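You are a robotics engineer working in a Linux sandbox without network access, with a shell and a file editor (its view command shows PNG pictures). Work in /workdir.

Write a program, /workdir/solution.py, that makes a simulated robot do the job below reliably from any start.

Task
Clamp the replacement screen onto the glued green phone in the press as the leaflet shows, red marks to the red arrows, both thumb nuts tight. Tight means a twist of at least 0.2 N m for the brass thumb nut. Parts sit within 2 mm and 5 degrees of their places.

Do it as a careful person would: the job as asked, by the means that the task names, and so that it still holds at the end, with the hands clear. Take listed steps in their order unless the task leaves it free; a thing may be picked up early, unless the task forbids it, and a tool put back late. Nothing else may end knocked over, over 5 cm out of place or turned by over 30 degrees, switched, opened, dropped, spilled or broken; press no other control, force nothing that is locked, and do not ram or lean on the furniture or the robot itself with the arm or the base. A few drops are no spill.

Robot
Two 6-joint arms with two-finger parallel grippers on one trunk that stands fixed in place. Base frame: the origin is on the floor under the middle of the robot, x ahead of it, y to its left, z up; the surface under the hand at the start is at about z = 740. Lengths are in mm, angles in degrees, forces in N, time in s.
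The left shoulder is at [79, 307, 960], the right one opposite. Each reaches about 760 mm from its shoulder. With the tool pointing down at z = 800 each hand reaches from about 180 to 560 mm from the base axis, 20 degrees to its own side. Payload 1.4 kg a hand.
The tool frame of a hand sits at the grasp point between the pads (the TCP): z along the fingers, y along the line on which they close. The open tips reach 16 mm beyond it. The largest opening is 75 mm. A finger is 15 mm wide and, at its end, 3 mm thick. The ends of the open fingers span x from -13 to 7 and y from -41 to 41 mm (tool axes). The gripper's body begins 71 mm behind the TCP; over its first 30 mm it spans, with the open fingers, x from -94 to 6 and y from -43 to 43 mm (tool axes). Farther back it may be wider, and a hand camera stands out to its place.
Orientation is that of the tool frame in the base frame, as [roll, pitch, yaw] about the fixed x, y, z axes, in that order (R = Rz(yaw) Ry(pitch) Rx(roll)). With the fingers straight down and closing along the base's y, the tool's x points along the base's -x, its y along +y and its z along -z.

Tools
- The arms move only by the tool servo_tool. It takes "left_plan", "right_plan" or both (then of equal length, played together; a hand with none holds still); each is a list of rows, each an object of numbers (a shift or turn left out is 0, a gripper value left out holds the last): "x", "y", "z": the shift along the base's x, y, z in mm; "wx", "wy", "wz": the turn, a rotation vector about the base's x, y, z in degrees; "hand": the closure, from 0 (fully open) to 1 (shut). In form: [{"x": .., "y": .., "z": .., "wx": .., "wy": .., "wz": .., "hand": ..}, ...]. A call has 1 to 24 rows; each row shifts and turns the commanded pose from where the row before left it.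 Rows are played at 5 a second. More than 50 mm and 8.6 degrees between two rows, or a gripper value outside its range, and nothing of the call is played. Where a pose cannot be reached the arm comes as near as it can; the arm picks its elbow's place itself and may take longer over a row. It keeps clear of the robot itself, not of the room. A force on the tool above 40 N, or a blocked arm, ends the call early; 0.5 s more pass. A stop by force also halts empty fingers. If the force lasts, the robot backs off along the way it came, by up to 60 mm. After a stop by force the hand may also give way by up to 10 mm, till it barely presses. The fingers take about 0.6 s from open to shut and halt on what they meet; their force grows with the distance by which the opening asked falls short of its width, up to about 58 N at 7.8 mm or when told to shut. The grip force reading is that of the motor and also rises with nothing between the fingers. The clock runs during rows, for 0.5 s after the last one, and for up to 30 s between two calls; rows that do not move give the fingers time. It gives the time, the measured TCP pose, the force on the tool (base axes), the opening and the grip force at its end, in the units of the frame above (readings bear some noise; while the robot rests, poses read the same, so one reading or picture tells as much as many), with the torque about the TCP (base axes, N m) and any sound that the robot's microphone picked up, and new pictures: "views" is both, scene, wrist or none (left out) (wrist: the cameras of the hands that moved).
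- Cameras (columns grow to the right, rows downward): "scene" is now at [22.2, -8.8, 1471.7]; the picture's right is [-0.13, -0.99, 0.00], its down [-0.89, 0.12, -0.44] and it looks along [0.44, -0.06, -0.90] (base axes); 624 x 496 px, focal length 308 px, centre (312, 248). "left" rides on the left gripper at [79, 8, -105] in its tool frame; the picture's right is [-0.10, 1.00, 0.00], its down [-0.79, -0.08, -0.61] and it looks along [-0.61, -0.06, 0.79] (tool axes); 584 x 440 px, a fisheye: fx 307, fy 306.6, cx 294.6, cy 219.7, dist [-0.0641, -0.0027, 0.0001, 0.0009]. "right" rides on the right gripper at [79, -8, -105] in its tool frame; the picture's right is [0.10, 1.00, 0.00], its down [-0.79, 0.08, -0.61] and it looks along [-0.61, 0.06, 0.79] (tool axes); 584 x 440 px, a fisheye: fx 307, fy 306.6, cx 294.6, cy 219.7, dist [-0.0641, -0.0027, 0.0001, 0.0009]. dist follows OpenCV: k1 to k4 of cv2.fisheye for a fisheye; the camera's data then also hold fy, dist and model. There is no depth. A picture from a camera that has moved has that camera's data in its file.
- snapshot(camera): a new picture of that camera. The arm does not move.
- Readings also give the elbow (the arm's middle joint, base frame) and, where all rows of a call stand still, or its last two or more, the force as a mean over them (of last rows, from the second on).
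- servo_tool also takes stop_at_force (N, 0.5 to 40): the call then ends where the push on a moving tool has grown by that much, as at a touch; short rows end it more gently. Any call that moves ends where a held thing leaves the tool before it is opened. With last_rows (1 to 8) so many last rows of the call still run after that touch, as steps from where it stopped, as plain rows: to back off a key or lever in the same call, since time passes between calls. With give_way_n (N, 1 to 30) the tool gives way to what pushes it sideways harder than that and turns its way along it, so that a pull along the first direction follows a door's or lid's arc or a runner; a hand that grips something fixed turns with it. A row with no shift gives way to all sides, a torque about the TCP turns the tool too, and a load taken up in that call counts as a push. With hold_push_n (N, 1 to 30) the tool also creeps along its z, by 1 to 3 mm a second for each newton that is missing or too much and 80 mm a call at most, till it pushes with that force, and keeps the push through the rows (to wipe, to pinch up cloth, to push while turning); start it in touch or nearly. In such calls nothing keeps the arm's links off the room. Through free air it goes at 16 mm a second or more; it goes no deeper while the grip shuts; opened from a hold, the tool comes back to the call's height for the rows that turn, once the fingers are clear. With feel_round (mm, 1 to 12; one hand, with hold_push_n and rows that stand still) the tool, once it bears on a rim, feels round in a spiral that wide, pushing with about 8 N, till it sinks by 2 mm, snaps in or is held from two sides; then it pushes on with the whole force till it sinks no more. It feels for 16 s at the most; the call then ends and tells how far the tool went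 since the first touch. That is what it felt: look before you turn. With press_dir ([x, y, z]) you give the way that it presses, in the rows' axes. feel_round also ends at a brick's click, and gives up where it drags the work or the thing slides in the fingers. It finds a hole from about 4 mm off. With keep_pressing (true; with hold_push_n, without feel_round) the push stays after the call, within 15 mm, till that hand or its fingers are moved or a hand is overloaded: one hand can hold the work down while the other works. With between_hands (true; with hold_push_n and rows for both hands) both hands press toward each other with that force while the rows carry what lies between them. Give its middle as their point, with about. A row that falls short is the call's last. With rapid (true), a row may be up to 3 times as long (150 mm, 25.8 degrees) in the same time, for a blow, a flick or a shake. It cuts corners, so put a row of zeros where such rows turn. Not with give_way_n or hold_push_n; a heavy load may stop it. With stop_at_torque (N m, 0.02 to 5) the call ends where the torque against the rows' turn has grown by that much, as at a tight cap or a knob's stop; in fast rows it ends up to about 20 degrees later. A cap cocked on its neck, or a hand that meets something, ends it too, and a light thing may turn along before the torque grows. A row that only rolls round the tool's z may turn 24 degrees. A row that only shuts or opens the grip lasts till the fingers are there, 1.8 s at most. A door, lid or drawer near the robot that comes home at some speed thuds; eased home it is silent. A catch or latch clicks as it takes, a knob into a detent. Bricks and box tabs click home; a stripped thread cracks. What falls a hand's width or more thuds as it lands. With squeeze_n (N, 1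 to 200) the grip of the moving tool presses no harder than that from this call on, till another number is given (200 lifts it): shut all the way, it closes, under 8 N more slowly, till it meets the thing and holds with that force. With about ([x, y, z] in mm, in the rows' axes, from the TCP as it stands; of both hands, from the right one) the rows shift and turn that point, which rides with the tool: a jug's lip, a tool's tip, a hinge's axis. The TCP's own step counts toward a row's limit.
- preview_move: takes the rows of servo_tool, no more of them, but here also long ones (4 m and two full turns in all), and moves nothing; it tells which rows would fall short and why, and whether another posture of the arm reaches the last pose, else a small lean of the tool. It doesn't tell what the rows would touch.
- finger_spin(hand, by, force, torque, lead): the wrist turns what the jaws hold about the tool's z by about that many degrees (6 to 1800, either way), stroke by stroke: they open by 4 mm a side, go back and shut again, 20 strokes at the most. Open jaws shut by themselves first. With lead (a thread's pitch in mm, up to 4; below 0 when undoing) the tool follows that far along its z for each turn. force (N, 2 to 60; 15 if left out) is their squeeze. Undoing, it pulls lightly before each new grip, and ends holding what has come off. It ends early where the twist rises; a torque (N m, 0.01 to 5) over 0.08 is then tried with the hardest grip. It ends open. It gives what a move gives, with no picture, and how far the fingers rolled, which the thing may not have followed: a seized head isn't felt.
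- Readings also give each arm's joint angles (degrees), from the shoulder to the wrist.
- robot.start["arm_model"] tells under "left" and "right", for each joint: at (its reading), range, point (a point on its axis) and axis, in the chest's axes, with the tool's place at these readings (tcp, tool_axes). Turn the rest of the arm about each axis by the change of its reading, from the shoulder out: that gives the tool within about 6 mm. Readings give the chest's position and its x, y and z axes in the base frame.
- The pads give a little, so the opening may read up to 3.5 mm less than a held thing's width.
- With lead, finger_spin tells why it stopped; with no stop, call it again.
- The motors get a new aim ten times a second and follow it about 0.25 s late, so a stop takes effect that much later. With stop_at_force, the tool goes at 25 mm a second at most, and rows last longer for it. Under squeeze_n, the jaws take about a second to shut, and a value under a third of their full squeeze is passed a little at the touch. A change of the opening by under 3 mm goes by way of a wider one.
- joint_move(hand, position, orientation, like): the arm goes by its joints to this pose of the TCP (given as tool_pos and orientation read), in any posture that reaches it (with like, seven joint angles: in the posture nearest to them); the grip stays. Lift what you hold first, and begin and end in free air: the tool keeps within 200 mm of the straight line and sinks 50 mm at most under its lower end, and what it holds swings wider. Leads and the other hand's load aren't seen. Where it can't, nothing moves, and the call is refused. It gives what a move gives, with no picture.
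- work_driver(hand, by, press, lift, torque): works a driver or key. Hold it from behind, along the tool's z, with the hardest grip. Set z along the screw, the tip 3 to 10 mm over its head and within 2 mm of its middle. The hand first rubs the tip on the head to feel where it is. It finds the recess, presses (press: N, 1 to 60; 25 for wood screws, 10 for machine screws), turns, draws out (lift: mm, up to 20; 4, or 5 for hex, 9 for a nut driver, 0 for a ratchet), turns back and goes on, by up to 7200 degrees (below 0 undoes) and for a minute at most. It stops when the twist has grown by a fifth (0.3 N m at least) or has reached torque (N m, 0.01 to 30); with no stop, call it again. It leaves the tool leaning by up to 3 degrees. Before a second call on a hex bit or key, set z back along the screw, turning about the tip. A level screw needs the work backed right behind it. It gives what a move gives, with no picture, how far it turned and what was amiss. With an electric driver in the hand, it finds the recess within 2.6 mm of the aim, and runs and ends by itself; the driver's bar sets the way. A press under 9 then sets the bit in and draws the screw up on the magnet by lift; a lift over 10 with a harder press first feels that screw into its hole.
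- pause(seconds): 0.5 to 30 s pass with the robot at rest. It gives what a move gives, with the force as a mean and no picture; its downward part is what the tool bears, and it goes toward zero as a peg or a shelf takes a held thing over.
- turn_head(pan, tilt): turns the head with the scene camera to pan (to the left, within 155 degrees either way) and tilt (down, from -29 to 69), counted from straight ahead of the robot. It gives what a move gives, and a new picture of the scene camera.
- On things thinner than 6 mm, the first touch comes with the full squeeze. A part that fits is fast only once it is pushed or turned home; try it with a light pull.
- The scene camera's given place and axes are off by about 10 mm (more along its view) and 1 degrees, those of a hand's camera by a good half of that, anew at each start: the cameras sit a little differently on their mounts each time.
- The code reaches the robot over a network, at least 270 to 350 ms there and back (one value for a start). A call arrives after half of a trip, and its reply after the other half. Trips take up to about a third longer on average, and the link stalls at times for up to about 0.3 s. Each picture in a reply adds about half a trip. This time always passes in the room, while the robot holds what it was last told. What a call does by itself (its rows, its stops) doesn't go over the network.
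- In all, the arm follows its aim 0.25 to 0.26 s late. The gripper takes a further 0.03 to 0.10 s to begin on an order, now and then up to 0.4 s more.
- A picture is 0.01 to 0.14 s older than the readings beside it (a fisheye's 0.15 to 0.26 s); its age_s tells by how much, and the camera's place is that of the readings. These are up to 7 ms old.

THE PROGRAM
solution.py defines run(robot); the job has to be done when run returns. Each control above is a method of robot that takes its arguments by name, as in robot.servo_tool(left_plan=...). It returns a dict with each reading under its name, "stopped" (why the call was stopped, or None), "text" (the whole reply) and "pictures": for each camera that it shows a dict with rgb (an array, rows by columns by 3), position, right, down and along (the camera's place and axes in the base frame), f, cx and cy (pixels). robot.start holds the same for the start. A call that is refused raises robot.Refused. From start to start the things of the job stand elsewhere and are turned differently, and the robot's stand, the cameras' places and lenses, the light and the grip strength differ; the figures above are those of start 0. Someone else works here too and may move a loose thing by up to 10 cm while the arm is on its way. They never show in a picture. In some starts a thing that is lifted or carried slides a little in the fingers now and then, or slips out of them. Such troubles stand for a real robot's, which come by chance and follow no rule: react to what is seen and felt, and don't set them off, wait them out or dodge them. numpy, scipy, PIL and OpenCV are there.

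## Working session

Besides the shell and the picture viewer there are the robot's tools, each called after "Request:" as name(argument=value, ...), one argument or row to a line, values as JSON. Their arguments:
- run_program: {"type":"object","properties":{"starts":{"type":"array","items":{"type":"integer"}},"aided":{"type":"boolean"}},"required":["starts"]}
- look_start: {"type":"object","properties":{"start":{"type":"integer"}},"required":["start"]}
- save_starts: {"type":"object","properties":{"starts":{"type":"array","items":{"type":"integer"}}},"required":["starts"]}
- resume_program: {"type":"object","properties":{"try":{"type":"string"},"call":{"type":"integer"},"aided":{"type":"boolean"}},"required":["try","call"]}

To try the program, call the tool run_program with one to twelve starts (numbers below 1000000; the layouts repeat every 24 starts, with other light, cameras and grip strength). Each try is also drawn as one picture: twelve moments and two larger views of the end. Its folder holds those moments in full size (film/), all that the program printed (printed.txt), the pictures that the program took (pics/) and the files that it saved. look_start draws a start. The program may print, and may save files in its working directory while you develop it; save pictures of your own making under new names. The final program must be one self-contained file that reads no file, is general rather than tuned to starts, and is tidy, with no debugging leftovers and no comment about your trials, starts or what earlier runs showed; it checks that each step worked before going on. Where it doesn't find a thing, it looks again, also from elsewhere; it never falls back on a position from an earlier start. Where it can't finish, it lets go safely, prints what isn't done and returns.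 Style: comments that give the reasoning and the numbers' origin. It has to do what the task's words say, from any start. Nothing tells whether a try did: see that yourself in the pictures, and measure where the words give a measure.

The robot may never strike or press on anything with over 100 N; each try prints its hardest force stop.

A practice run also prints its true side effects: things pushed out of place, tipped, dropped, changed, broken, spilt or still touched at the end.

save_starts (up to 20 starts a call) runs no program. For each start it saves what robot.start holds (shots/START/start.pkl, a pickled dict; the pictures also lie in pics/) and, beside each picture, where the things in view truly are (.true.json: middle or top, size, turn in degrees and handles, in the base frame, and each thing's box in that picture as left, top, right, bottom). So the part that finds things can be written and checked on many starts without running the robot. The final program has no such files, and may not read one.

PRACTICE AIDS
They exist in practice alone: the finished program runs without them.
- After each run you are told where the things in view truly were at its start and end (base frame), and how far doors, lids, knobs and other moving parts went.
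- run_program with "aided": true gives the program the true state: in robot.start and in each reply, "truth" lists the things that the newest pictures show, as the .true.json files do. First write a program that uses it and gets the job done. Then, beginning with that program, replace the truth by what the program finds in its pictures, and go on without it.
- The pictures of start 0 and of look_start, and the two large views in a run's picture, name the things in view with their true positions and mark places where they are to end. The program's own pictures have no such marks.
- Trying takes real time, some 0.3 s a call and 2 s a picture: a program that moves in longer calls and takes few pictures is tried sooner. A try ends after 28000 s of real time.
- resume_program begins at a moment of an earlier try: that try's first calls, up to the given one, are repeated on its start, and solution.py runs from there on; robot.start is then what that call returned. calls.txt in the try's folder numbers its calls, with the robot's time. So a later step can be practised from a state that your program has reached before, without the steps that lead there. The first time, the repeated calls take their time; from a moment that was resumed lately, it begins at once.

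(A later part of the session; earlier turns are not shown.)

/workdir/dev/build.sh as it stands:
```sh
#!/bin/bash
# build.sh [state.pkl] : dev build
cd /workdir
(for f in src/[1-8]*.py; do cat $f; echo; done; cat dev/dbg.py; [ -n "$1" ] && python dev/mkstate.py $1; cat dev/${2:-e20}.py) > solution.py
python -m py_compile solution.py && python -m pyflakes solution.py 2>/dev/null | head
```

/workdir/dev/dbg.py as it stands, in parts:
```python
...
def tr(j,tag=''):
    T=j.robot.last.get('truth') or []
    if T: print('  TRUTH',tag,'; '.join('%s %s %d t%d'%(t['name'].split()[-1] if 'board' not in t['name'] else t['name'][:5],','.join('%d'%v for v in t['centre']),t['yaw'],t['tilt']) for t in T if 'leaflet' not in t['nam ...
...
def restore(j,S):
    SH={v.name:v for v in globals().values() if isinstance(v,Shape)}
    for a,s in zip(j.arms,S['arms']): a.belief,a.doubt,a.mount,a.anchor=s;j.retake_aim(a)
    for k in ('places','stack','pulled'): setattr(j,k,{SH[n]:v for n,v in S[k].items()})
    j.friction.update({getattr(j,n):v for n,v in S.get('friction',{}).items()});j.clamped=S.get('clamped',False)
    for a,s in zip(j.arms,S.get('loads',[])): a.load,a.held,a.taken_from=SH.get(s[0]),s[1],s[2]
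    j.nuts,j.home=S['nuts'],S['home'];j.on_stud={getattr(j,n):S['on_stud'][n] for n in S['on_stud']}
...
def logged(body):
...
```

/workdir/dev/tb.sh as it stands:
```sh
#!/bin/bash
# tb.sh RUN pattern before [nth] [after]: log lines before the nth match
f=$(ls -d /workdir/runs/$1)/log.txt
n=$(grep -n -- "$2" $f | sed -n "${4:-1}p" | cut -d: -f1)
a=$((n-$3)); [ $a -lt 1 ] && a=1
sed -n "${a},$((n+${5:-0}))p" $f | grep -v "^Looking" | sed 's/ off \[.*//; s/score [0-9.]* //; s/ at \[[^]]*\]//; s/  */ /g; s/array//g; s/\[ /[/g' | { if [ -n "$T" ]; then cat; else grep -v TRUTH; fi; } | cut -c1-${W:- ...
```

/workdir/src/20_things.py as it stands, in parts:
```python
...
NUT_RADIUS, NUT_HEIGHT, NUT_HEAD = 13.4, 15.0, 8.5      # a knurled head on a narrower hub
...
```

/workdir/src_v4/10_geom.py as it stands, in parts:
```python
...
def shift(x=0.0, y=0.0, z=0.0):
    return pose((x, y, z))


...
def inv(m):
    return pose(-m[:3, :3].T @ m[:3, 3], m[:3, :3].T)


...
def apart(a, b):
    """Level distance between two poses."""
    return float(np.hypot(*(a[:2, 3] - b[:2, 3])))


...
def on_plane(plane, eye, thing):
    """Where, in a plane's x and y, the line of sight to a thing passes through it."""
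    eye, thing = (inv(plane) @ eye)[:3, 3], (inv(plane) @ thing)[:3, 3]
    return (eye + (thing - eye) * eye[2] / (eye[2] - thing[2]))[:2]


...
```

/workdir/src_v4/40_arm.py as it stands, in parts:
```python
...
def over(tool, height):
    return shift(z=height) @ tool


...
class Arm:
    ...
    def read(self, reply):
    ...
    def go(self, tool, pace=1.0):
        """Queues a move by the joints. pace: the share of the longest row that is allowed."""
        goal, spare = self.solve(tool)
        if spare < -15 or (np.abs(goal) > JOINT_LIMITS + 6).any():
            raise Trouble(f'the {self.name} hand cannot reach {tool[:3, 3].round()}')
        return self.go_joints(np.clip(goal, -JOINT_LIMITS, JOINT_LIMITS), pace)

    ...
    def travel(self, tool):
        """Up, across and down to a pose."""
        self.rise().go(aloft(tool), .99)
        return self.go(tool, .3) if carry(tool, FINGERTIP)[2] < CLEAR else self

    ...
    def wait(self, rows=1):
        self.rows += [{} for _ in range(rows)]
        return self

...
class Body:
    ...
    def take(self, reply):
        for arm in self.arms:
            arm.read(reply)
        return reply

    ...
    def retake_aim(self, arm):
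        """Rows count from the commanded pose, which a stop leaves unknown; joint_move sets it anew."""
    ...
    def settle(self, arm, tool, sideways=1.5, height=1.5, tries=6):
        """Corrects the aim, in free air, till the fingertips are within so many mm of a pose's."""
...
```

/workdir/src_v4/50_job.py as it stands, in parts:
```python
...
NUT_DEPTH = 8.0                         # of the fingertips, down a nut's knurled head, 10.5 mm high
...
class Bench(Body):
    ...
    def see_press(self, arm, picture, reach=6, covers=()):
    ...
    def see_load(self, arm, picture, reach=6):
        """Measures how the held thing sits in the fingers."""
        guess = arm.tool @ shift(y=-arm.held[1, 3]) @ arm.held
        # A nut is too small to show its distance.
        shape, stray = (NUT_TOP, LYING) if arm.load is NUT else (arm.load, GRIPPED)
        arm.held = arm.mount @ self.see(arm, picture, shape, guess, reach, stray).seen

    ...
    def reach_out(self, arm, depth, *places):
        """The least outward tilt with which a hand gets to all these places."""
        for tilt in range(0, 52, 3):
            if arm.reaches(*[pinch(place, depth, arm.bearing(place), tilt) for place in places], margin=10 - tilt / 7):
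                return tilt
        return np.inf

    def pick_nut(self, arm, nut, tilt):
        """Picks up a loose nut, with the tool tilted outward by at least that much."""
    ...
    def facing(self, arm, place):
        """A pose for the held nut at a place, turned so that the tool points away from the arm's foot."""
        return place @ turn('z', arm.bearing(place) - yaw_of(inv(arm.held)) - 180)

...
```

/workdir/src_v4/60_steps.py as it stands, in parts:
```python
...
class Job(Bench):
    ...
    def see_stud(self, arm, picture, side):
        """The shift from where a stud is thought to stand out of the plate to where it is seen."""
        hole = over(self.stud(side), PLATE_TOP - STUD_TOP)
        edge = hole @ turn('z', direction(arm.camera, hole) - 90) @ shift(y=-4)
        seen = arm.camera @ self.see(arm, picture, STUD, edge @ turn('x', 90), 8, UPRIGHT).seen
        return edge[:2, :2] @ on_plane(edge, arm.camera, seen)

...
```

View /workdir/start0/pics/000_scene.png

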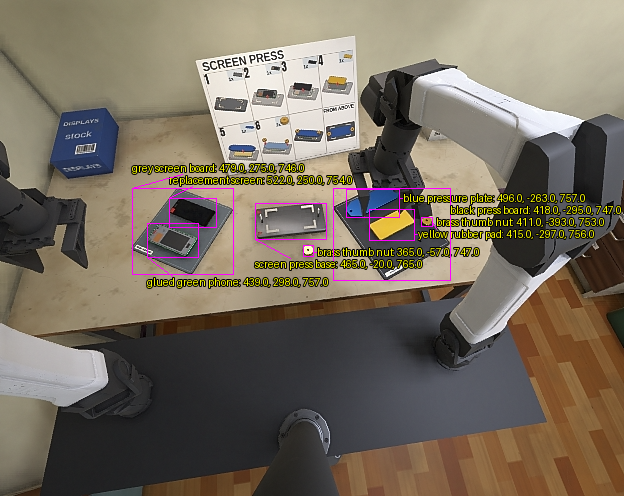

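```bash
cd /workdir && cat dev/e23.py dev/lib.py; T=1 W=220 dev/tb.sh 035_start0 END 330 | head -230
```

```text
def run(robot):
    def body(r):
        j=Job(r);D=[]
        j.park(*j.arms);j.play()
        for a,d in zip(j.arms,(400,400)):
            spot=shift(60+d,300*a.side,830)
            a.go(pinch(spot,0,40*a.side,12)).wait(2)
        j.play()
        rs=np.random.RandomState(0);m=np.array([1,0,0,1,1,1.]);L=np.array([.22,0,0,.3,.38,.35])
        for i in range(168):
            S=i%7;rec=[]
            for a in j.arms:
                s=rs.choice([-1,1],6)*m;step=s*rs.uniform(.1,.3,6);q=np.where(m>0,a.joints,a.aim);g=q+step;rec.append((step,a.joints,a.aim))
                seq=[[g+s*L],[q-s*(L+.5),g+s*L],[q-s*(L+.5)]*2+[g+s*L],[q-s*(L+.8)]*2+[g+s*(L-.6),g+s*(L-.3),g+s*L],[g+s*(L+.3),g],
                     [g+s*L*v for v in (2.2,-1.9,1.6,-1.3,1,-.7,0)],[g+s*L*v for v in (2,-1.6,1.2,0)]][S]
                for x in seq: a.aim_at(x,1)
                a.wait(2)
            j.play()
            D.append((S,rec,[a.joints for a in j.arms]))
        pickle.dump(D,open('D.pkl','wb'))
    logged(body)(robot)
import glob,pickle,json,sys
for f in sorted(glob.glob('/workdir/src/[1-8]*.py')): exec(compile(open(f).read(),f,'exec'))
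from kin import truth
np.set_printoptions(precision=2,suppress=True,linewidth=170)
PRESSXY={0:(465,-20),1:(565,-20),2:(465,-120),3:(515,30),4:(565,30),5:(515,30),6:(515,80),7:(465,30),8:(515,-120),9:(615,-120),10:(465,-120),11:(515,-70),12:(515,30),13:(515,80),14:(515,-20),15:(515,-70),16:(515,-20),17:(515,-120),18:(515,-20),19:(515,30),20:(515,30),21:(515,-70),22:(515,-70),23:(565,30)}
def draw(pic,items,sc=2,crop=None):
    im=cv2.resize(pic.rgb[:,:,::-1].astype('u1'),None,fx=sc,fy=sc,interpolation=cv2.INTER_CUBIC)
    for shape,seen in items:
        for p in pic.pixels(carry(seen,pic.edges_of(shape,seen)[0])):
            cv2.circle(im,tuple(int(v) for v in ((p+.5)*sc-.5)*16),14,(255,0,255),-1,cv2.LINE_AA,4)
    if crop: im=im[crop[1]*sc:crop[3]*sc,crop[0]*sc:crop[2]*sc]
    return im
def tile(ims,cols,name='a'):
    ims=list(ims)
    while len(ims)%cols: ims.append(ims[0]*0)
    cv2.imwrite(f'/workdir/view/{name}.png',np.vstack([np.hstack(ims[i:i+cols]) for i in range(0,len(ims),cols)]))
 see#6 l press share 0.88 hits 223 vs guess [16.16 -8.63 -0.37 -1.61 -0.53 -0.96]
 see#7 r press share 0.97 hits 237 vs guess [14.14 -0.44 -0.9 1.13 -0.71 -0.48]
 TRUTH orient phone 439,298,757 -120 t0; screen 522,250,754 -120 t0; pad 415,-297,756 -68 t0; plate 496,-263,757 -68 t0; nut 411,-393,753 101 t0; nut 365,-57,747 -20 t0; base 465,-20,765 -90 t0; grey 479,275,746 -120 t0;
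== lay ['phone'] call 7 t 18.4
== slide_press [[460.0, 10.0, 754.0]] call 7 t 18.4
 see#10 l press share 0.85 hits 216 vs guess [0.35 0.88 0.59 0.09 -0.01 0.43]
 see#11 r press share 0.89 hits 228 vs guess [-0.23 0.63 0.02 0.21 -0.09 -0.99]
 settle in 2 calls, to call 13 [-1.08 0.58 -1.95 0.01 0.26 -0.29]
 settle in 1 calls, to call 14 [0.51 -0.91 -1.06 0.01 -0.21 -0.08]
drag [-8.5 13.5] [-4.8 7.62] [-0.28 1.94] [([4. , -4.6, 0.8]), ([-1. , -2.1, 1.5])] [0, 0]
drag [-8.5 13.5] [-9.72 14.55] [-1.08 3.47] [([6.3, -7.3, -1.4]), ([6.9, 0.1, 2.5])] [0, 1]
drag [-8.5 13.5] [-14.18 20.58] [-4.38 7.34] [([2. , -5.4, 0. ]), ([2.2, -3.5, -0.9])] [-1, 0]
drag [-8.5 13.5] [-16.65 24.27] [-8.04 12.32] [([6.1, -4.7, 1. ]), ([2.2, -3.5, -0.9])] [0, 0]
 see#22 l press share 0.87 hits 219 vs guess [1.11 1.67 0.52 0.05 -0.09 0.92]
 see#23 r press share 0.88 hits 223 vs guess [2.69 0.23 1.02 0.1 0.04 -0.72]
 TRUTH slide_press phone 439,298,757 -120 t0; screen 522,250,754 -120 t0; pad 415,-297,756 -68 t0; plate 496,-263,757 -68 t0; nut 411,-393,753 101 t0; nut 365,-57,747 -20 t0; base 459,-12,765 -90 t0; black 418,-295,747 -
== pick_part ['left', 'phone', 12] call 23 t 51.5
 see#26 l phone share 0.99 hits 331 vs guess [-4.81 -6.62 -0.47 -0.83 -0.46 -0.43]
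 see#28 l phone share 0.95 hits 330 vs guess [-0.28 0.3 -0.53 -0.14 -0.19 0.07]
 settle in 1 calls, to call 29 [-0.28 0.63 0.25 -0.16 0.12 0.19]
 TRUTH pick_part phone 438,298,757 -120 t0; screen 522,250,754 -120 t0; pad 415,-297,756 -68 t0; plate 496,-263,757 -68 t0; nut 411,-393,753 101 t0; nut 365,-57,747 -20 t0; grey 479,275,746 -120 t0; black 418,-295,747 -6
== place_part ['left', 'phone'] call 30 t 68.8
 see#32 l phone share 0.96 hits 304 vs guess [0.14 -0.01 0.46 -0.3 0.06 0.23]
 see#32 l press share 1.00 hits 116 vs guess [2.09 2.08 2.54 0.31 -0.02 -0.25]
 see#34 l phone share 0.95 hits 302 vs guess [0.11 -0.02 -0.07 0.08 -0.11 0.04]
 see#34 l press share 0.89 hits 119 vs guess [0.04 -0.02 0.31 -0.35 -0.27 -0.18]
 settle in 4 calls, to call 38 [0.01 -0.02 1.49 0.11 -0.05 -0.13]
 see#39 l phone share 0.96 hits 306 vs guess [-0.04 -0.04 0.06 0.19 -0.2 0.08]
 see#39 l press share 0.92 hits 140 vs guess [0.36 0.31 0.61 0.15 -0.23 0.03]
misfit [-0.32 -0.28 7.43 0.08 0.14 -0.07] 0.48175107805021594 [1.8 -0.9 -1.1]
 settle in 1 calls, to call 40 [-0.23 -0.03 1.3 0.02 0.03 0.02]
 see#41 l phone share 0.95 hits 304 vs guess [-0.05 -0.06 0.02 0.45 -1.07 0.22]
 see#41 l press share 0.92 hits 135 vs guess [-0.01 -0.3 -0.63 -0.06 -0.12 0.13]
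lowered [0.02 0.04 1.95 0.48 -0.94 0.11] 3.1672714760632434 [-4.2 2.8 1.5]
 settle in 7 calls, to call 48 [-1.12 -1.2 -0.61 -0.51 -0.01 -0.01]
 see#49 l phone share 0.96 hits 306 vs guess [0.08 -0.07 -0.07 0. -0.03 0.05]
 see#49 l press share 0.94 hits 146 vs guess [0.2 0.22 0.54 0.1 -0.15 -0.06]
misfit [1.09 -1.31 5.28 -0.07 -0.4 0.1 ] 1.7884923856071455 [0.9 -0.3 -1.9]
 settle in 2 calls, to call 51 [0.04 0.32 -0.41 -0.1 -0.39 -0.32]
 see#52 l phone share 0.97 hits 311 vs guess [-0.02 -0.07 0.03 0.01 0.01 0.02]
 see#52 l press share 0.93 hits 142 vs guess [-0.65 0.3 0.12 0.13 -0. -0.04]
misfit [0.29 -0.27 6.01 0.27 -0.09 -0.26] 0.621322891634481 [0.6 0.5 -1.2]
 settle in 2 calls, to call 54 [-0.36 -0.34 1.63 0.07 0.03 -0.03]
 see#55 l phone share 0.94 hits 300 vs guess [-0.05 -0.06 -0.08 0.12 -1.33 0.31]
 see#55 l press share 0.94 hits 134 vs guess [-0.14 -0.32 -0.42 0.05 -0.06 0.03]
lowered [0.45 -0.02 1.97 0.04 -1.2 0.25] 3.2764300982952297 [3.5 -1.9 3.8]
 settle in 3 calls, to call 58 [0.28 -0.38 -0.61 -0.08 -0.19 -0.27]
 see#59 l phone share 0.98 hits 312 vs guess [-0.02 -0.08 0.09 0.25 0.41 0.01]
 see#59 l press share 0.98 hits 136 vs guess [0.69 -0.22 0.46 -0.1 -0.13 -0.05]
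misfit [-0.31 0.45 5.53 0.54 0.47 -0.22] 0.7454037482899247 [-0.2 1. -2. ]
 settle in 1 calls, to call 60 [0.85 1.88 0.24 0.3 -0.18 0.39]
 see#61 l phone share 0.94 hits 298 vs guess [0.01 -0.07 -0.04 -0.09 -0.23 0.05]
 see#61 l press share 0.98 hits 129 vs guess [-1.76 1.01 -0.51 0.08 -0.03 0.3 ]
lowered [-0.1 -0.2 0.71 -0. 0.11 0.14] 0.8300645763460717 [0.8 0.7 1.2]
 settle in 1 calls, to call 62 [-0.15 0.13 -0.12 0.11 0.07 -0.24]
 TRUTH place_part phone 459,-12,758 -90 t0; screen 522,250,754 -120 t0; pad 415,-297,756 -68 t0; plate 496,-263,757 -68 t0; nut 411,-393,753 101 t0; nut 365,-57,747 -20 t0; base 459,-12,765 -90 t0; grey 479,275,746 -120 
== inspect ['left', 'phone'] call 62 t 121.5
 see#64 l press share 0.98 hits 185 vs guess [-0.94 0.63 0.69 -0.05 0.12 -0.05]
 see#64 l phone share 0.97 hits 322 vs guess [0.17 -0.29 0.42 -0.05 -0.01 -0.01]
RESULT phone [0.17 -0.29 0.42 -0.05 -0.01 -0.01]
 TRUTH inspect phone 459,-12,758 -90 t0; screen 522,250,754 -120 t0; pad 415,-297,756 -68 t0; plate 496,-263,757 -68 t0; nut 411,-393,753 101 t0; nut 365,-57,747 -20 t0; base 459,-12,765 -90 t0; black 418,-295,747 -68 t0
 TRUTH lay phone 459,-12,758 -90 t0; screen 522,250,754 -120 t0; pad 415,-297,756 -68 t0; plate 496,-263,757 -68 t0; nut 411,-393,753 101 t0; nut 365,-57,747 -20 t0; base 459,-12,765 -90 t0; black 418,-295,747 -68 t0; gr
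== lay ['screen'] call 64 t 124.5
== pick_part ['left', 'screen', 12] call 64 t 124.5
 see#66 l screen share 0.86 hits 140 vs guess [-4.06 -5.12 -1.74 -0.2 -0.15 -2. ]
 see#68 l screen share 0.94 hits 148 vs guess [0.48 0.18 -0.65 -0.44 -0.16 0.21]
 settle in 2 calls, to call 70 [0.21 -0.61 -0.21 -0.05 -0.07 -0.07]
 TRUTH pick_part phone 459,-12,758 -90 t0; screen 525,248,754 -120 t0; pad 415,-297,756 -68 t0; plate 496,-263,757 -68 t0; nut 411,-393,753 101 t0; nut 365,-57,747 -20 t0; grey 479,275,746 -120 t0; base 459,-12,765 -90 t
== place_part ['left', 'screen'] call 71 t 138.8
 see#73 l screen share 0.91 hits 119 vs guess [1.02 -0.05 0.48 -0.9 0.22 -0.16]
 see#73 l press share 0.94 hits 118 vs guess [2.8 0.25 2.42 0.66 -0.89 -0.34]
 see#75 l screen's mark share 1.00 hits 56 vs guess [0.02 -0.09 0.01 -0.02 -0.02 -0.04]
 see#75 l press share 0.90 hits 120 vs guess [0.4 0.09 0.09 -0.15 0.19 0.04]
 settle in 7 calls, to call 82 [0.33 0.25 1. -0.2 -0.28 0.13]
 see#83 l screen's mark share 1.00 hits 56 vs guess [0.03 -0.07 -0. -0.01 -0.04 -0.01]
 see#83 l press share 0.93 hits 134 vs guess [0.5 0.02 -0.79 -0.02 0.07 -0.02]
misfit [-0.78 0.28 5.6 0.3 -0.27 0.15] 0.8975237012280051 [-3.9 3.1 2.6]
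 settle in 6 calls, to call 89 [0.43 -0.25 1.03 -0.15 -0.36 -0.06]
 see#90 l screen's mark share 1.00 hits 56 vs guess [0.03 -0.08 0. -0.01 -0.04 -0.02]
 see#90 l press share 0.93 hits 135 vs guess [-0.08 -0.78 -0.7 -0.16 0.05 -0.05]
misfit [0.3 1.16 5.53 0.52 -0.19 -0.01] 1.2044948562220432 [0.3 1.3 4.8]
 settle in 6 calls, to call 96 [0.43 -0.23 0.97 -0.06 -0.15 -0.02]
 see#97 l screen's mark share 1.00 hits 56 vs guess [0.03 -0.07 0. -0.01 -0.03 -0.01]
 see#97 l press share 0.94 hits 137 vs guess [-0.12 -0.59 -0.58 -0.24 0.04 -0.02]
misfit [0.32 0.96 5.35 0.39 -0.1 -0. ] 1.0152994158816835 [0.9 0.9 6.1]
 settle in 6 calls, to call 103 [0.88 -0.48 1.07 -0.14 -0.18 -0.22]
 see#104 l screen's mark share 1.00 hits 56 vs guess [0.02 -0.05 0.01 -0.01 -0.03 -0. ]
 see#104 l press share 0.95 hits 134 vs guess [0.03 0.1 -0.46 -0.21 -0.01 0.05]
misfit [0.41 0.74 5.34 0.39 -0.12 -0.27] 1.1020382053237627 [1.9 -0.6 7.9]
 settle in 6 calls, to call 110 [0.59 -0.22 0.99 -0.09 -0.19 0.05]
 see#111 l screen's mark share 1.00 hits 56 vs guess [0.01 -0.09 0.02 -0.02 -0.01 -0.06]
 see#111 l press share 0.94 hits 136 vs guess [-0.06 -0.22 -0.49 -0.1 0.04 -0.01]
misfit [0.25 0.78 5.29 0.3 -0.12 0.06] 0.8838206811692801 [1.3 -0.5 6.8]
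 TRUTH place_part phone 458,-12,758 -90 t0; screen 459,-12,766 -90 t1; pad 415,-297,756 -68 t0; plate 496,-263,757 -68 t0; nut 411,-393,753 101 t0; nut 365,-57,747 -20 t0; base 459,-12,765 -90 t0; grey 479,275,746 -120 t
== inspect ['left', 'screen'] call 111 t 189.6
 see#113 l press share 0.99 hits 194 vs guess [-0.64 2.29 1.49 0.29 0.08 0. ]
 see#113 l screen's mark share 1.00 hits 56 vs guess [-0.6 -0.22 -0.02 0.02 -0.04 0.41]
RESULT screen [-0.6 -0.22 -0.02 0.02 -0.04 0.41]
 TRUTH inspect phone 458,-12,758 -90 t0; screen 458,-12,760 -90 t0; pad 415,-297,756 -68 t0; plate 496,-263,757 -68 t0; nut 411,-393,753 101 t0; nut 365,-57,747 -20 t0; base 459,-12,765 -90 t0; black 418,-295,747 -68 t0;
 TRUTH lay phone 458,-12,758 -90 t0; screen 458,-12,760 -90 t0; pad 415,-297,756 -68 t0; plate 496,-263,757 -68 t0; nut 411,-393,753 101 t0; nut 365,-57,747 -20 t0; base 459,-12,765 -90 t0; black 418,-295,747 -68 t0; gre
== lay ['pad'] call 113 t 194.4
== pick_part ['right', 'pad', 8] call 113 t 194.4
 see#116 r pad share 1.00 hits 100 vs guess [6.31 -2.79 -2.77 0.73 -0.42 -1.72]
 see#118 r pad share 0.93 hits 102 vs guess [2.05 -0.07 0.13 -0.42 -0.17 -0.51]
 settle in 2 calls, to call 120 [-0.19 -0.74 -0.24 0.12 -0.26 -0.16]
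 TRUTH pick_part phone 458,-12,758 -90 t0; screen 458,-12,760 -90 t0; pad 414,-297,756 -68 t0; plate 496,-263,757 -68 t0; nut 411,-393,753 101 t0; nut 365,-57,747 -20 t0; black 418,-295,747 -68 t0; base 459,-12,765 -90 t
== place_part ['right', 'pad'] call 121 t 213.2
 see#123 r pad share 0.93 hits 82 vs guess [0.06 0.03 1.35 -1.06 0.28 0.19]
 see#123 r press share 1.00 hits 89 vs guess [-2.54 -3.33 3.91 0.56 0.6 0.72]
 see#125 r pad share 0.94 hits 83 vs guess [0.02 0.04 -0.12 0.69 -0.49 -0.11]
 see#125 r press share 0.99 hits 111 vs guess [-0.56 0.31 0.08 -0.45 -0.04 0.05]
 settle in 7 calls, to call 132 [0.42 -0.4 -0.66 0.31 -0.47 -0.12]
 see#133 r pad share 0.97 hits 87 vs guess [-0.11 -0.01 -0.18 -0.02 0.05 -0.02]
 see#133 r press share 1.00 hits 132 vs guess [1.76 1.79 0.59 -0.24 0.03 -0.23]
misfit [-1.45 -1.5 0.57 0.68 0.33 0.09] 2.1566098651074483 [1. 0.9 -1.4]
 settle in 6 calls, to call 139 [3.13 3.22 0.92 0.98 -1.36 0.23]
 see#140 r pad share 0.99 hits 88 vs guess [0.08 0.08 0.16 0.23 -0.1 -0.11]
 see#140 r press share 0.99 hits 116 vs guess [-0.46 -0.29 0.33 -0.15 0.12 0.11]
misfit [-2.67 3.31 2.76 1.72 0.78 0.01] 4.279128527277199 [1.1 1.7 -1.2]
 settle in 5 calls, to call 145 [-0.02 0.17 0.8 0.51 -0.76 -0.02]
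 see#146 r pad share 0.97 hits 87 vs guess [-0.07 -0.01 -0.17 -0.24 0.08 0.18]
 see#146 r press share 1.00 hits 122 vs guess [0.15 0.11 0.07 -0.11 0.12 -0. ]
misfit [-0.38 -0.3 2.58 0.63 0.49 0.16] 0.6013277419275828 [0.5 0.1 -1.2]
 TRUTH place_part phone 458,-12,758 -90 t0; screen 459,-12,760 -90 t0; pad 458,-12,768 -90 t1; plate 496,-263,757 -68 t0; nut 411,-393,753 101 t0; nut 365,-57,747 -20 t0; base 459,-12,765 -90 t0; black 418,-295,747 -68 t
== inspect ['right', 'pad'] call 146 t 245.4
 see#148 r press share 0.99 hits 179 vs guess [-0.5 -0.39 0.37 -0.03 -0.01 0.02]
 see#148 r pad share 0.97 hits 95 vs guess [-0.73 -0.13 -0.95 0.21 -0.03 0. ]
RESULT pad [-0.73 -0.13 -0.95 0.21 -0.03 0. ]
 TRUTH inspect phone 458,-12,758 -90 t0; screen 459,-12,760 -90 t0; pad 459,-12,765 -90 t0; plate 496,-263,757 -68 t0; nut 411,-393,753 101 t0; nut 365,-57,747 -20 t0; base 459,-12,765 -90 t0; black 418,-295,747 -68 t0; 
 TRUTH lay phone 458,-12,758 -90 t0; screen 459,-12,760 -90 t0; pad 459,-12,765 -90 t0; plate 496,-263,757 -68 t0; nut 411,-393,753 101 t0; nut 365,-57,747 -20 t0; base 459,-12,765 -90 t0; black 418,-295,747 -68 t0; grey
== lay ['plate'] call 148 t 248.5
== pick_part ['right', 'plate', 8] call 148 t 248.5
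 see#150 r plate share 0.98 hits 124 vs guess [10.1 3.42 -2.19 -2.35 0.57 -0.51]
 see#152 r plate share 0.96 hits 144 vs guess [-0.91 0.1 -0.46 -0.22 -0.22 0.05]
 settle in 1 calls, to call 153 [-1.22 -0.18 -0.63 0.03 -0.11 -0.04]
 TRUTH pick_part phone 458,-12,758 -90 t0; screen 459,-12,760 -90 t0; pad 459,-12,765 -90 t0; plate 494,-264,757 -68 t0; nut 411,-393,753 101 t0; nut 365,-57,747 -20 t0; black 418,-295,747 -68 t0; base 459,-12,765 -90 t0
== place_part ['right', 'plate'] call 154 t 260.3
 !call 155 servo_tool stopped in row 17 (right hand): the held thing left the tool; the commanded pose is now the measured one ['stopped in row 17 (right hand): the held thing left the tool; the commanded pose is now the
 TRUTH place_part phone 458,-12,758 -90 t0; screen 459,-12,760 -90 t0; pad 459,-12,765 -90 t0; plate 503,-158,758 -77 t10; nut 411,-393,753 101 t0; nut 365,-57,747 -20 t0; base 459,-12,765 -90 t0; black 418,-295,747 -68 
 TRUTH lay phone 458,-12,758 -90 t0; screen 459,-12,760 -90 t0; pad 459,-12,765 -90 t0; plate 503,-158,758 -77 t10; nut 411,-393,753 101 t0; nut 365,-57,747 -20 t0; base 459,-12,765 -90 t0; black 418,-295,747 -68 t0; gre
TROUBLE call 156 a move ended early (stopped in row 17 (right hand): the held thing left the tool; the commanded pose is now the measured one) | work lay place_part misfit look play
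== free_hands [] call 156 t 265.4
 TRUTH free_hands phone 458,-12,758 -90 t0; screen 459,-12,760 -90 t0; pad 459,-12,765 -90 t0; plate 503,-158,758 -77 t10; nut 411,-393,753 101 t0; nut 365,-57,747 -20 t0; black 418,-295,747 -68 t0; grey 479,275,746 -120
== orient [] call 157 t 270.9
== survey [] call 157 t 270.9
 TRUTH survey phone 458,-12,758 -90 t0; screen 459,-12,760 -90 t0; pad 459,-12,765 -90 t0; plate 503,-158,758 -77 t10; nut 411,-393,753 101 t0; nut 365,-57,747 -20 t0; black 418,-295,747 -68 t0; grey 479,275,746 -120 t0
 see#160 l press share 0.71 hits 181 vs guess [-8.35 -10.18 -2.62 0.38 0.35 -1.74]
 see#161 r press share 0.69 hits 180 vs guess [-6.55 -2.58 0.83 0.37 0.09 0.49]
 TRUTH orient phone 458,-12,758 -90 t0; screen 459,-12,760 -90 t0; pad 459,-12,765 -90 t0; plate 503,-158,758 -77 t10; nut 411,-393,753 101 t0; nut 365,-57,747 -20 t0; base 459,-12,765 -90 t0; grey 479,275,746 -120 t0; b
== lay ['plate'] call 161 t 279.1
== pick_part ['right', 'plate', 8] call 161 t 279.1
 see#163 r plate share 0.90 hits 108 vs guess [7.08 4.87 -1.76 -5.23 6.33 3.13]
 see#165 r plate share 0.96 hits 142 vs guess [-0.53 -3.13 2.81 -2.71 -2.39 -0.81]
 settle in 1 calls, to call 166 [0.03 0.06 0.71 0.31 -0.39 -0. ]
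 TRUTH pick_part phone 458,-12,758 -90 t0; screen 459,-12,760 -90 t0; pad 459,-12,765 -90 t0; plate 503,-158,758 -78 t10; nut 411,-393,753 101 t0; nut 365,-57,747 -20 t0; base 459,-12,765 -90 t0; black 418,-295,747 -68 t
== place_part ['right', 'plate'] call 167 t 295.3
 !call 168 servo_tool stopped in row 13 (right hand): the held thing left the tool; the commanded pose is now the measured one ['stopped in row 13 (right hand): the held thing left the tool; the commanded pose is now the
 TRUTH place_part phone 458,-12,758 -90 t0; screen 459,-11,760 -90 t0; pad 458,-11,764 -90 t0; plate 493,-116,764 -85 t9; nut 411,-393,753 101 t0; nut 365,-57,747 -20 t0; base 459,-12,765 -90 t0; black 418,-295,747 -68 t
 TRUTH lay phone 458,-12,758 -90 t0; screen 459,-11,760 -90 t0; pad 458,-11,764 -90 t0; plate 493,-116,764 -85 t9; nut 411,-393,753 101 t0; nut 365,-57,747 -20 t0; base 459,-12,765 -90 t0; black 418,-295,747 -68 t0; grey
TROUBLE call 169 a move ended early (stopped in row 13 (right hand): the held thing left the tool; the commanded pose is now the measured one) | work lay place_part misfit look play
== free_hands [] call 169 t 300.0
 TRUTH free_hands phone 458,-12,758 -90 t0; screen 459,-11,760 -90 t0; pad 458,-11,764 -90 t0; plate 493,-116,764 -85 t9; nut 411,-393,753 101 t0; nut 365,-57,747 -20 t0; black 418,-295,747 -68 t0; grey 479,275,746 -120 
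== orient [] call 170 t 305.5
== survey [] call 170 t 305.5
 TRUTH survey phone 458,-12,758 -90 t0; screen 459,-11,760 -90 t0; pad 458,-11,764 -90 t0; plate 493,-116,764 -85 t9; nut 411,-393,753 101 t0; nut 365,-57,747 -20 t0; black 418,-295,747 -68 t0; grey 479,275,746 -120 t0
 see#173 l press share 0.61 hits 158 vs guess [6.6 7.34 0.23 0.47 -0.15 -2.62]
 see#174 r press share 0.61 hits 158 vs guess [5.59 9.69 -0.47 0.14 0.17 0.41]
 TRUTH orient phone 458,-12,758 -90 t0; screen 459,-11,760 -90 t0; pad 458,-11,764 -90 t0; plate 493,-116,764 -85 t9; nut 411,-393,753 101 t0; nut 365,-57,747 -20 t0; base 459,-12,765 -90 t0; black 418,-295,747 -68 t0; g
== lay ['plate'] call 174 t 314.3
== pick_part ['right', 'plate', 8] call 174 t 314.3
 see#176 r plate share 0.96 hits 150 vs guess [3.06 2.16 7.34 -1.32 9.25 7.27]
 see#178 r plate share 0.95 hits 140 vs guess [-0.27 0.7 0.72 0.29 -0.15 -0.05]
 settle in 2 calls, to call 180 [-0.3 -0.45 -0.7 0.38 -0.03 -0.06]
 TRUTH pick_part phone 458,-12,758 -90 t0; screen 458,-11,760 -90 t0; pad 458,-11,765 -90 t0; plate 492,-116,764 -85 t9; nut 411,-393,753 101 t0; nut 365,-57,747 -20 t0; base 459,-12,765 -90 t0; black 418,-295,747 -68 t0
== place_part ['right', 'plate'] call 181 t 331.3
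 see#183 r plate share 0.92 hits 116 vs guess [0.53 -0.03 -0.38 0.15 -0.17 -0.41]
 see#183 r press share 1.00 hits 46 vs guess [-0.54 -0.4 0.58 0.22 -0.7 -0.31]
 see#185 r plate share 0.94 hits 119 vs guess [-0.01 -0.01 -0.06 -0.21 0.02 -0.01]
 see#185 r press share 1.00 hits 48 vs guess [-0.25 0.13 0.13 -0.1 -0.36 0.12]
 settle in 6 calls, to call 191 [-0.15 -0.14 0.01 -0.16 -0.15 -0.13]
 see#192 r plate share 0.92 hits 116 vs guess [-0.03 -0.01 -0.03 -0.18 0.07 0.01]
 see#192 r press share 1.00 hits 62 vs guess [-0.13 0.02 0.47 0.14 -0.17 0.13]
misfit [0.35 -0.07 25.5 -0.17 0.09 -0.25] 0.576457944143764 [1.7 2.4 -1.6]
 settle in 2 calls, to call 194 [-0.68 -1.37 -3.85 -0.1 0.07 -0.01]
 see#195 r plate share 0.87 hits 110 vs guess [-0.06 -0. 0.11 0.23 0.06 -0.04]
 see#195 r press share 0.99 hits 66 vs guess [0.23 0.24 0.62 -0.02 0.06 -0. ]
lowered [1.01 -0.92 13.13 0.18 -0.09 -0.05] 13.31374126229099 [1.9 1.1 -2.5]
 settle in 1 calls, to call 196 [-1.05 -0.47 0.63 -0.05 -0.01 -0.01]
 TRUTH place_part phone 458,-12,758 -90 t0; screen 458,-11,760 -90 t0; pad 458,-11,764 -90 t0; plate 458,-12,773 -90 t0; nut 411,-393,753 101 t0; nut 365,-57,747 -20 t0; base 459,-12,765 -90 t0; black 418,-295,747 -68 t0
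== inspect ['right', 'plate'] call 196 t 356.1
 see#198 r press share 1.00 hits 149 vs guess [-0.45 -0.32 0.28 0.13 0.07 0.03]
 see#198 r plate share 0.90 hits 134 vs guess [1.05 -0.51 0.76 -0.15 0.25 -0.21]
RESULT plate [1.05 -0.51 0.76 -0.15 0.25 -0.21]
 TRUTH inspect phone 458,-12,758 -90 t0; screen 458,-11,760 -90 t0; pad 457,-11,764 -90 t0; plate 458,-12,771 -90 t0; nut 411,-393,753 101 t0; nut 365,-57,747 -20 t0; base 459,-12,765 -90 t0; black 418,-295,747 -68 t0; g
 TRUTH lay phone 458,-12,758 -90 t0; screen 458,-11,760 -90 t0; pad 457,-11,764 -90 t0; plate 458,-12,771 -90 t0; nut 411,-393,753 101 t0; nut 365,-57,747 -20 t0; base 459,-12,765 -90 t0; black 418,-295,747 -68 t0; grey 
== put_nut_on ['right'] call 198 t 359.1
== pick_nut ['right', [364.0, -39.0, 755.0], 0] call 198 t 359.1
 see#200 r nut share 0.91 hits 32 vs guess [-0.54 -3.52 0.01 -0.01 -0.01 -0. ]
 see#202 r nut share 0.66 hits 24 vs guess [-1.51 3.19 -0.04 0. -0. 0. ]
 settle in 4 calls, to call 206 [0.44 -1.17 -0.96 0.07 -0.01 -0.17]
 TRUTH pick_nut phone 458,-12,758 -90 t0; screen 458,-11,760 -90 t0; pad 457,-11,764 -90 t0; plate 458,-12,771 -90 t0; nut 411,-393,753 101 t0; nut 365,-57,748 -20 t0; base 459,-12,765 -90 t0; black 418,-295,747 -68 t0; 
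 see#209 r nut's top share 0.68 hits 15 vs guess [2.14 0.05 -0. 0. -0. 0. ]
 see#209 r plate's rim share 0.88 hits 55 vs guess [3.37 -1.37 -0.17 -0.09 -0.37 -0.27]
 see#209 r stud share 1.00 hits 18 vs guess [0. 2.14 0. 0. 0. -0. ]
 settle in 3 calls, to call 212 [0.22 -0.19 1.14 -0.06 0.1 -0.16]
 see#214 r nut's top share 0.86 hits 18 vs guess [0.07 -0.74 -0.01 0.01 0.01 0. ]
 see#214 r plate's rim share 0.80 hits 74 vs guess [-1.73 0.43 -0.17 -0.25 -0.3 0.19]
hop 9.021310879649263 [-5.09 -3.67] [0.42 -0.15] [0.5 -0.1 1.8]
 see#216 r nut's top share 0.90 hits 27 vs guess [0.92 -0.5 -0.02 0.02 0. 0. ]
 TRUTH put_nut_on phone 458,-12,758 -90 t0; screen 458,-11,760 -90 t0; pad 457,-11,764 -90 t0; plate 458,-12,771 -90 t0; nut 411,-393,753 101 t0; nut 459,-90,789 -31 t0; base 459,-12,765 -90 t0; black 418,-295,747 -68 t0
== put_nut_on ['left'] call 216 t 390.8
== pick_nut ['right', [406.0, -366.0, 761.0], 18] call 216 t 390.8
 see#218 r nut share 0.92 hits 32 vs guess [11.41 -11.92 -0.01 0.01 0. -0. ]
 see#220 r nut share 0.83 hits 30 vs guess [-1.35 1.59 -0.03 0.01 -0. 0. ]
 settle in 1 calls, to call 221 [-0.7 0.19 0.93 0.13 -0.07 -0.1 ]
 TRUTH pick_nut phone 458,-12,758 -90 t0; screen 458,-11,760 -90 t0; pad 457,-11,764 -90 t0; plate 458,-12,771 -90 t0; nut 411,-393,753 101 t0; nut 459,-90,789 -31 t0; black 418,-295,747 -68 t0; grey 479,275,746 -120 t0;
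 see#224 r nut's top share 1.00 hits 22 vs guess [-1.44 -0.15 -0.02 0. 0.05 0. ]
 see#224 r plate's rim share 0.84 hits 72 vs guess [-2.87 -1.11 -0.14 -0.4 -0.02 -0.38]
 see#224 r stud share 1.00 hits 18 vs guess [0.03 0.01 -0. -0. 0. 0. ]
 settle in 3 calls, to call 227 [0.08 -0.31 -0.92 -0.09 0.03 -0. ]
 see#229 r nut's top share 1.00 hits 22 vs guess [0.01 -0.12 -0.02 0.01 0.03 0. ]
 see#229 r plate's rim share 0.86 hits 63 vs guess [-0.1 -0.65 -0.2 -0.41 -0.05 -0.02]
hop -0.594498836787352 [3.48 4.08] [12.03 13.2 ] [1.7 1.6 5.6]
 settle in 2 calls, to call 231 [0.09 -0.35 -1.99 0.15 -0.12 0.09]
 see#233 r nut's top share 1.00 hits 22 vs guess [0.05 -0.1 -0.01 0.01 0.03 0. ]
 see#233 r plate's rim share 0.92 hits 70 vs guess [0.9 0.58 -0.27 -0.59 0.02 0.07]
hop -0.26664204656003676 [-2.9 -1.55] [5.46 7.28] [1.9 1.7 6.6]
 settle in 5 calls, to call 238 [0.43 0.03 0.86 -0.08 0.05 -0.01]
 see#240 r nut's top share 1.00 hits 22 vs guess [0.04 -0.14 -0.02 0. 0.04 0. ]
 see#240 r plate's rim share 0.86 hits 65 vs guess [1.03 1.35 -0.22 -0.48 0.02 -0.17]
```

```bash
cd /workdir && grep -l feel_round dev/*.py src_v*/*.py; for d in runs/035_start* runs/018* runs/019* runs/020*; do echo "## $d"; python - $d <<'E'
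import sys,re
L=open(sys.argv[1]+'/log.txt').read().split('\n')
cur=''
for i,l in enumerate(L):
    if l.startswith('== pick_part'): cur=re.findall(r"'(\w+)'",l)[1]
    if l.startswith('== pick_nut'): cur='nut'
    if 'left the tool' in l and l.startswith('  !call'):
        t=[x for x in L[i:i+14] if 'TRUTH' in x]
        p=[x for x in L[max(0,i-6):i] if 'TRUTH' in x]
        f=lambda s:[y for y in re.findall(r'(\w+ [-\d,]+ -?\d+ t\d+)',s) if y.startswith((cur,'base'))]
        print(' slip',l[8:45],f(p[-1]) if p else '', '->',f(t[-1]) if t else '')
    if l.startswith('RESULT'): print(' ',re.sub(' +',' ',l[7:]),end=';')
print()
E
done | cut -c1-330
```

```text
## runs/035_start0
  phone [ 0.17 -0.29 0.42 -0.05 -0.01 -0.01];  screen [-0.6 -0.22 -0.02 0.02 -0.04 0.41];  pad [-0.73 -0.13 -0.95 0.21 -0.03 0. ]; slip 155 servo_tool stopped in row 17 (rig ['plate 494,-264,757 -68 t0', 'base 459,-12,765 -90 t0'] -> ['plate 503,-158,758 -77 t10', 'base 459,-12,765 -90 t0']
 slip 168 servo_tool stopped in row 13 (rig ['plate 503,-158,758 -78 t10', 'base 459,-12,765 -90 t0'] -> ['plate 493,-116,764 -85 t9', 'base 459,-12,765 -90 t0']
  plate [ 1.05 -0.51 0.76 -0.15 0.25 -0.21];
## runs/035_start1
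  phone [-0.04 0. 0.63 -0.05 -0.17 0.04];  screen [-0.68 0.95 -0.03 0.01 -0.05 0.39];  pad [-0.2 0.4 -1.09 0.21 0.21 -0.15]; slip 146 servo_tool stopped in row 18 (rig ['nut 399,-198,748 -81 t0', 'nut 382,-411,747 89 t0', 'base 467,-9,765 -89 t0'] -> ['nut 494,-315,753 -132 t0', 'nut 382,-411,747 89 t0', 'base 467,-9,765 -89 t0'

## runs/035_start10
 slip 37 servo_tool stopped in row 8 (left  ['phone 435,142,757 -86 t0', 'base 405,-72,765 -90 t0'] -> ['phone 434,142,757 -85 t0', 'base 405,-72,765 -90 t0']
  phone [ 0.13 -0.44 0.76 0.1 -0.15 0.08];  screen [ 0.11 0.44 -0.02 0.01 -0.04 0.17];  pad [-0.45 -0.37 -1.2 -0.12 0.55 -0.14];  plate [ 0.08 0.1 1.04 -0.72 0.09 0.11];
## runs/035_start11
  phone [-0.29 0.17 0.57 0.19 -0.2 0.07];  screen [-0.36 0.87 -0.01 -0. -0.02 0.27];  pad [-0.41 -0.31 -0.78 -0.02 -0.07 -0.13];  plate [ 0.99 -0.59 0.81 0.22 0.28 -0.05];
## runs/035_start12
  phone [ 0.03 0.09 0.78 -0.02 -0.13 0.25];  screen [-0.42 0.5 -0.02 0.01 -0.04 -0.27];  pad [-0.09 -0.25 -0.89 0.18 0.2 0.1 ]; slip 144 servo_tool stopped in row 14 (rig ['plate 536,-254,757 -89 t0', 'base 457,5,765 -90 t0'] -> ['plate 397,0,754 -90 t22', 'base 457,5,765 -90 t0']

## runs/035_start2
  phone [-0.22 -0.1 0.35 0.06 -0.26 0.03];  screen [-0.16 1.04 -0.02 0.01 -0.04 0.43];  pad [-0.68 -0.43 -1.33 0.29 0.3 -0.03];  plate [ 0.93 0.67 0.72 -0.4 0.18 -0.08]; slip 169 servo_tool stopped in row 13 (rig ['nut 307,-428,754 73 t0', 'nut 585,-456,747 -159 t0', 'base 405,-69,765 -87 t0'] -> ['nut 307,-428,753 74 t0', 'nut 

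## runs/035_start3
  phone [ 0.1 0.28 0.54 0.09 -0.23 -0.01];
## runs/035_start4
 slip 49 servo_tool stopped in row 19 (left ['phone 445,310,757 -75 t0', 'base 464,18,765 -89 t0'] -> ['phone 496,51,762 -101 t4', 'base 464,18,765 -89 t0']
  phone [-0.45 -0.49 0.43 0.1 -0.19 0.1 ];  screen [-0.12 0.65 -0.02 0.01 -0.04 0.55];  pad [-0.51 -0.2 -1.11 -0.15 -0.1 0.15];  plate [ 0.56 0.64 1.08 -0.26 -0.02 -0.15];
## runs/035_start5
  phone [-0.53 -0.51 0.47 -0. -0.19 0.05];
## runs/035_start6
  phone [-0.4 0.02 0.56 -0.01 -0.14 -0.22];  screen [-0.14 -0.23 -0.03 0.01 -0.05 0.52];  pad [-0.58 -0.14 -1.08 -0.09 0.09 -0.03];
## runs/035_start8
  phone [ 0.16 0.08 0.54 0.08 -0.24 0.13]; slip 85 servo_tool stopped in row 14 (left ['screen 540,173,755 -125 t0', 'base 428,-33,765 -87 t0'] -> ['screen 500,49,750 -65 t10', 'base 428,-33,765 -87 t0']

## runs/035_start9
  phone [ 0.2 0.2 0.23 0.07 -0.24 0.09];
## runs/018_start0
## runs/018_start1
## runs/018_start2
## runs/018_start6
## runs/019_start0
  phone [-0.39 -0.02 0.46 -0.03 -0.04 0.24];
## runs/019_start1
  phone [-0.44 0.02 0.46 0.02 -0.28 0.22];
## runs/019_start2
 slip 41 servo_tool stopped in row 10 (left ['phone 452,147,757 -79 t0', 'base 404,-65,765 -89 t0'] -> ['phone 469,142,757 -61 t0', 'base 404,-65,765 -89 t0']

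## runs/019_start6
  phone [-0.29 0.07 0.57 0.07 -0.2 0.18];
## runs/020_start0
  phone [-0.17 -0.4 0.34 0.2 -0.1 0.07];
## runs/020_start1
 slip 31 servo_tool stopped in row 11 (left ['phone 486,288,757 -70 t0', 'base 462,-10,765 -92 t0'] -> ['phone 523,263,755 -71 t12', 'base 462,-10,765 -92 t0']

## runs/020_start7
  phone [ 0.01 -0.27 0.67 -0.02 -0.16 -0.14];  screen [-0.06 0.52 -0.03 0.01 -0.05 0.41];  pad [-0.04 -0.46 -1.5 0.48 0.26 -0.02];  plate [ 0.57 -0.27 -0.04 -0.45 0.44 -0.04];Traceback (most recent call last):
  File "<stdin>", line 2, in <module>
FileNotFoundError: [Errno 2] No such file or directory: 'runs/018_start0/log.txt'
Traceback (most recent call last):
  File "<stdin>", line 2, in <module>
FileNotFoundError: [Errno 2] No such file or directory: 'runs/018_start1/log.txt'
Traceback (most recent call last):
  File "<stdin>", line 2, in <module>
FileNotFoundError: [Errno 2] No such file or directory: 'runs/018_start2/log.txt'
Traceback (most recent call last):
  File "<stdin>", line 2, in <module>
FileNotFoundError: [Errno 2] No such file or directory: 'runs/018_start6/log.txt'
```

```bash
cd /workdir && cat dev/mkstate.py; ls runs/035_start0/*.pkl runs/035_start11/*.pkl; grep -n "== put_nut_on" runs/035_start{0,2,4,10,11}/log.txt; cat > dev/e24.py <<'E'
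def run(robot):
    def body(r):
        j=Job(r);restore(j,STATE)
        arm=side=j.right
        stud=j.stud(side)
        tilt,_,nut=min(((j.reach_out(arm,NUT_DEPTH,n,stud),apart(n,stud),n) for n in j.nuts),key=lambda w:w[:2])
        print('tilt',tilt)
        j.pick_nut(arm,nut,tilt)
        aim=np.zeros(2)
        def tool(above): return j.facing(arm,shift(*aim,NUT_HEIGHT+above)@j.stud(side))@inv(arm.held)
        def look():
            p=j.look(arm);j.see_load(arm,p);j.see_press(arm,p);return p
        def nut_if(above): return on_plane(over(j.stud(side),NUT_HEIGHT+above),arm.camera,arm.tool@arm.held)-st
        arm.travel(tool(20));st=j.see_stud(arm,look(),side)
        for k,o in enumerate([(0,2),(2,0),(0,-2),(-2,0),(0,0),(2,2),(-2,-2),(0,2),(2,0),(0,-2),(-2,0)]):
            aim=st+o
            j.settle(arm.go(tool(4),.2).wait(),tool(4),.7,2,3);look()
            j.settle(arm,tool(3),.7,2,2);look()
            print('BEFORE',o,nut_if((arm.tool-tool(0))[2,3]))
            t=r.last['clock']
            rep=j.take(r.servo_tool(right_plan=[{}]*24,hold_push_n=8 if k<7 else 3,feel_round=6 if k<7 else 12,press_dir=[0,0,-1]))
            look()
            print('AFTER sunk',(tool(0)-arm.tool)[2,3],nut_if(0),nut_if(-9),arm.force,r.last['clock']-t);tr(j)
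            j.take(r.servo_tool(right_plan=[{'z':5}]*6+[{}]));j.retake_aim(arm)
    logged(body)(robot)
E
```

```text
import sys,base64
print('import base64\nSTATE=pickle.loads(base64.b64decode(%r))'%base64.b64encode(open(sys.argv[1],'rb').read()))
runs/035_start0/log.pkl
runs/035_start0/order.pkl
runs/035_start0/s113.pkl
runs/035_start0/s148.pkl
runs/035_start0/s156.pkl
runs/035_start0/s161.pkl
runs/035_start0/s169.pkl
runs/035_start0/s174.pkl
runs/035_start0/s198.pkl
runs/035_start0/s216.pkl
runs/035_start0/s251.pkl
runs/035_start0/s436.pkl
runs/035_start0/s64.pkl
runs/035_start0/s7.pkl
runs/035_start11/log.pkl
runs/035_start11/order.pkl
runs/035_start11/s108.pkl
runs/035_start11/s116.pkl
runs/035_start11/s150.pkl
runs/035_start11/s175.pkl
runs/035_start11/s193.pkl
runs/035_start11/s214.pkl
runs/035_start11/s245.pkl
runs/035_start11/s294.pkl
runs/035_start11/s547.pkl
runs/035_start11/s550.pkl
runs/035_start11/s554.pkl
runs/035_start11/s559.pkl
runs/035_start11/s562.pkl
runs/035_start11/s567.pkl
runs/035_start11/s570.pkl
runs/035_start11/s7.pkl
runs/035_start0/log.txt:203:== put_nut_on ['right'] call 198 t 359.1
runs/035_start0/log.txt:218:== put_nut_on ['left'] call 216 t 390.8
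runs/035_start2/log.txt:163:== put_nut_on ['right'] call 161 t 291.6
runs/035_start2/log.txt:200:== put_nut_on ['right'] call 185 t 348.9
runs/035_start2/log.txt:215:== put_nut_on ['left'] call 200 t 378.1
runs/035_start2/log.txt:286:== put_nut_on ['left'] call 309 t 590.9
runs/035_start2/log.txt:357:== put_nut_on ['left'] call 426 t 803.1
runs/035_start4/log.txt:178:== put_nut_on ['right'] call 184 t 341.9
runs/035_start4/log.txt:217:== put_nut_on ['left'] call 256 t 463.6
runs/035_start10/log.txt:285:== put_nut_on ['right'] call 315 t 599.6
runs/035_start10/log.txt:356:== put_nut_on ['right'] call 432 t 818.4
runs/035_start10/log.txt:427:== put_nut_on ['right'] call 544 t 1023.7
runs/035_start10/log.txt:482:== put_nut_on ['left'] call 655 t 1213.3
runs/035_start10/log.txt:510:== put_nut_on ['left'] call 667 t 1238.6
runs/035_start11/log.txt:203:== put_nut_on ['right'] call 214 t 373.0
runs/035_start11/log.txt:226:== put_nut_on ['left'] call 245 t 429.1
```

```bash
cd /workdir && dev/build.sh runs/035_start11/s214.pkl e24; grep -n -A3 "== put_nut_on" runs/035_start11/log.txt | cut -c1-150
```

```text
203:== put_nut_on ['right'] call 214 t 373.0
204-== pick_nut ['right', [360.0, -109.0, 755.0], 0] call 214 t 373.0
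205-  see#216 r nut score 0.00 share 0.89 hits 32 at [ 360.83 -109.06  755.03    0.     -0.02   23.75] vs guess [ 0.94  0.07  0.03 -0.   -0.02 -0.  ] 
206-  see#218 r nut score 0.00 share 0.62 hits 22 at [ 359.01 -110.03  754.96    0.     -0.     37.82] vs guess [-2.03  0.35 -0.04  0.   -0.    0.  ] 
--
226:== put_nut_on ['left'] call 245 t 429.1
227-== shelve_nut [[717.0, -310.0, 755.0]] call 245 t 429.1
228-== pick_nut ['right', [717.0, -310.0, 755.0], 0] call 245 t 429.1
229-  see#247 r nut score 0.00 share 0.85 hits 30 at [ 714.45 -313.24  754.94   -0.01    0.04   -6.65] vs guess [-2.21 -3.02 -0.06 -0.01  0.04  0.  ] 
```

Request:
resume_program(
  try="035_start11",
  call=214,
  aided=true,
)

```text
start 11: the program ran to its end; ended at 715 s after 133 calls; force stops 0; side effects: sp nut0 is still touched; picture: runs/038_start11/film.png
truly, at the start (base frame, mm): glued green phone middle [373.0, 253.0, 757.0], turned -93.0 degrees; replacement screen middle [469.0, 248.0, 754.0], turned -93.0 degrees; yellow rubber pad middle [441.0, -392.0, 756.0], turned -86.0 degrees; blue pressure plate middle [529.0, -386.0, 757.0], turned -86.0 degrees; brass thumb nut middle [359.0, -114.0, 747.0], turned -97.0 degrees; brass thumb nut middle [711.0, -317.0, 747.0], turned -79.0 degrees; black press board middle [445.0, -392.0, 747.0], turned -86.0 degrees; screen press base middle [515.0, -70.0, 765.0], turned -90.0 degrees; grey screen board middle [419.0, 250.0, 746.0], turned -93.0 degrees; press leaflet middle [733.0, -24.0, 873.0], turned -87.0 degrees
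truly, at the end (base frame, mm): glued green phone middle [444.0, -46.0, 758.0], turned -93.0 degrees; replacement screen middle [445.0, -46.0, 760.0], turned -93.0 degrees; yellow rubber pad middle [444.0, -47.0, 764.0], turned -94.0 degrees; blue pressure plate middle [443.0, -46.0, 771.0], turned -93.0 degrees; brass thumb nut middle [439.0, -124.0, 789.0], turned -111.0 degrees; brass thumb nut middle [711.0, -317.0, 747.0], turned -79.0 degrees; screen press base middle [444.0, -46.0, 765.0], turned -93.0 degrees; black press board middle [445.0, -392.0, 747.0], turned -86.0 degrees; grey screen board middle [419.0, 250.0, 746.0], turned -93.0 degrees; press leaflet middle [733.0, -24.0, 873.0], turned -87.0 degrees
ok
```

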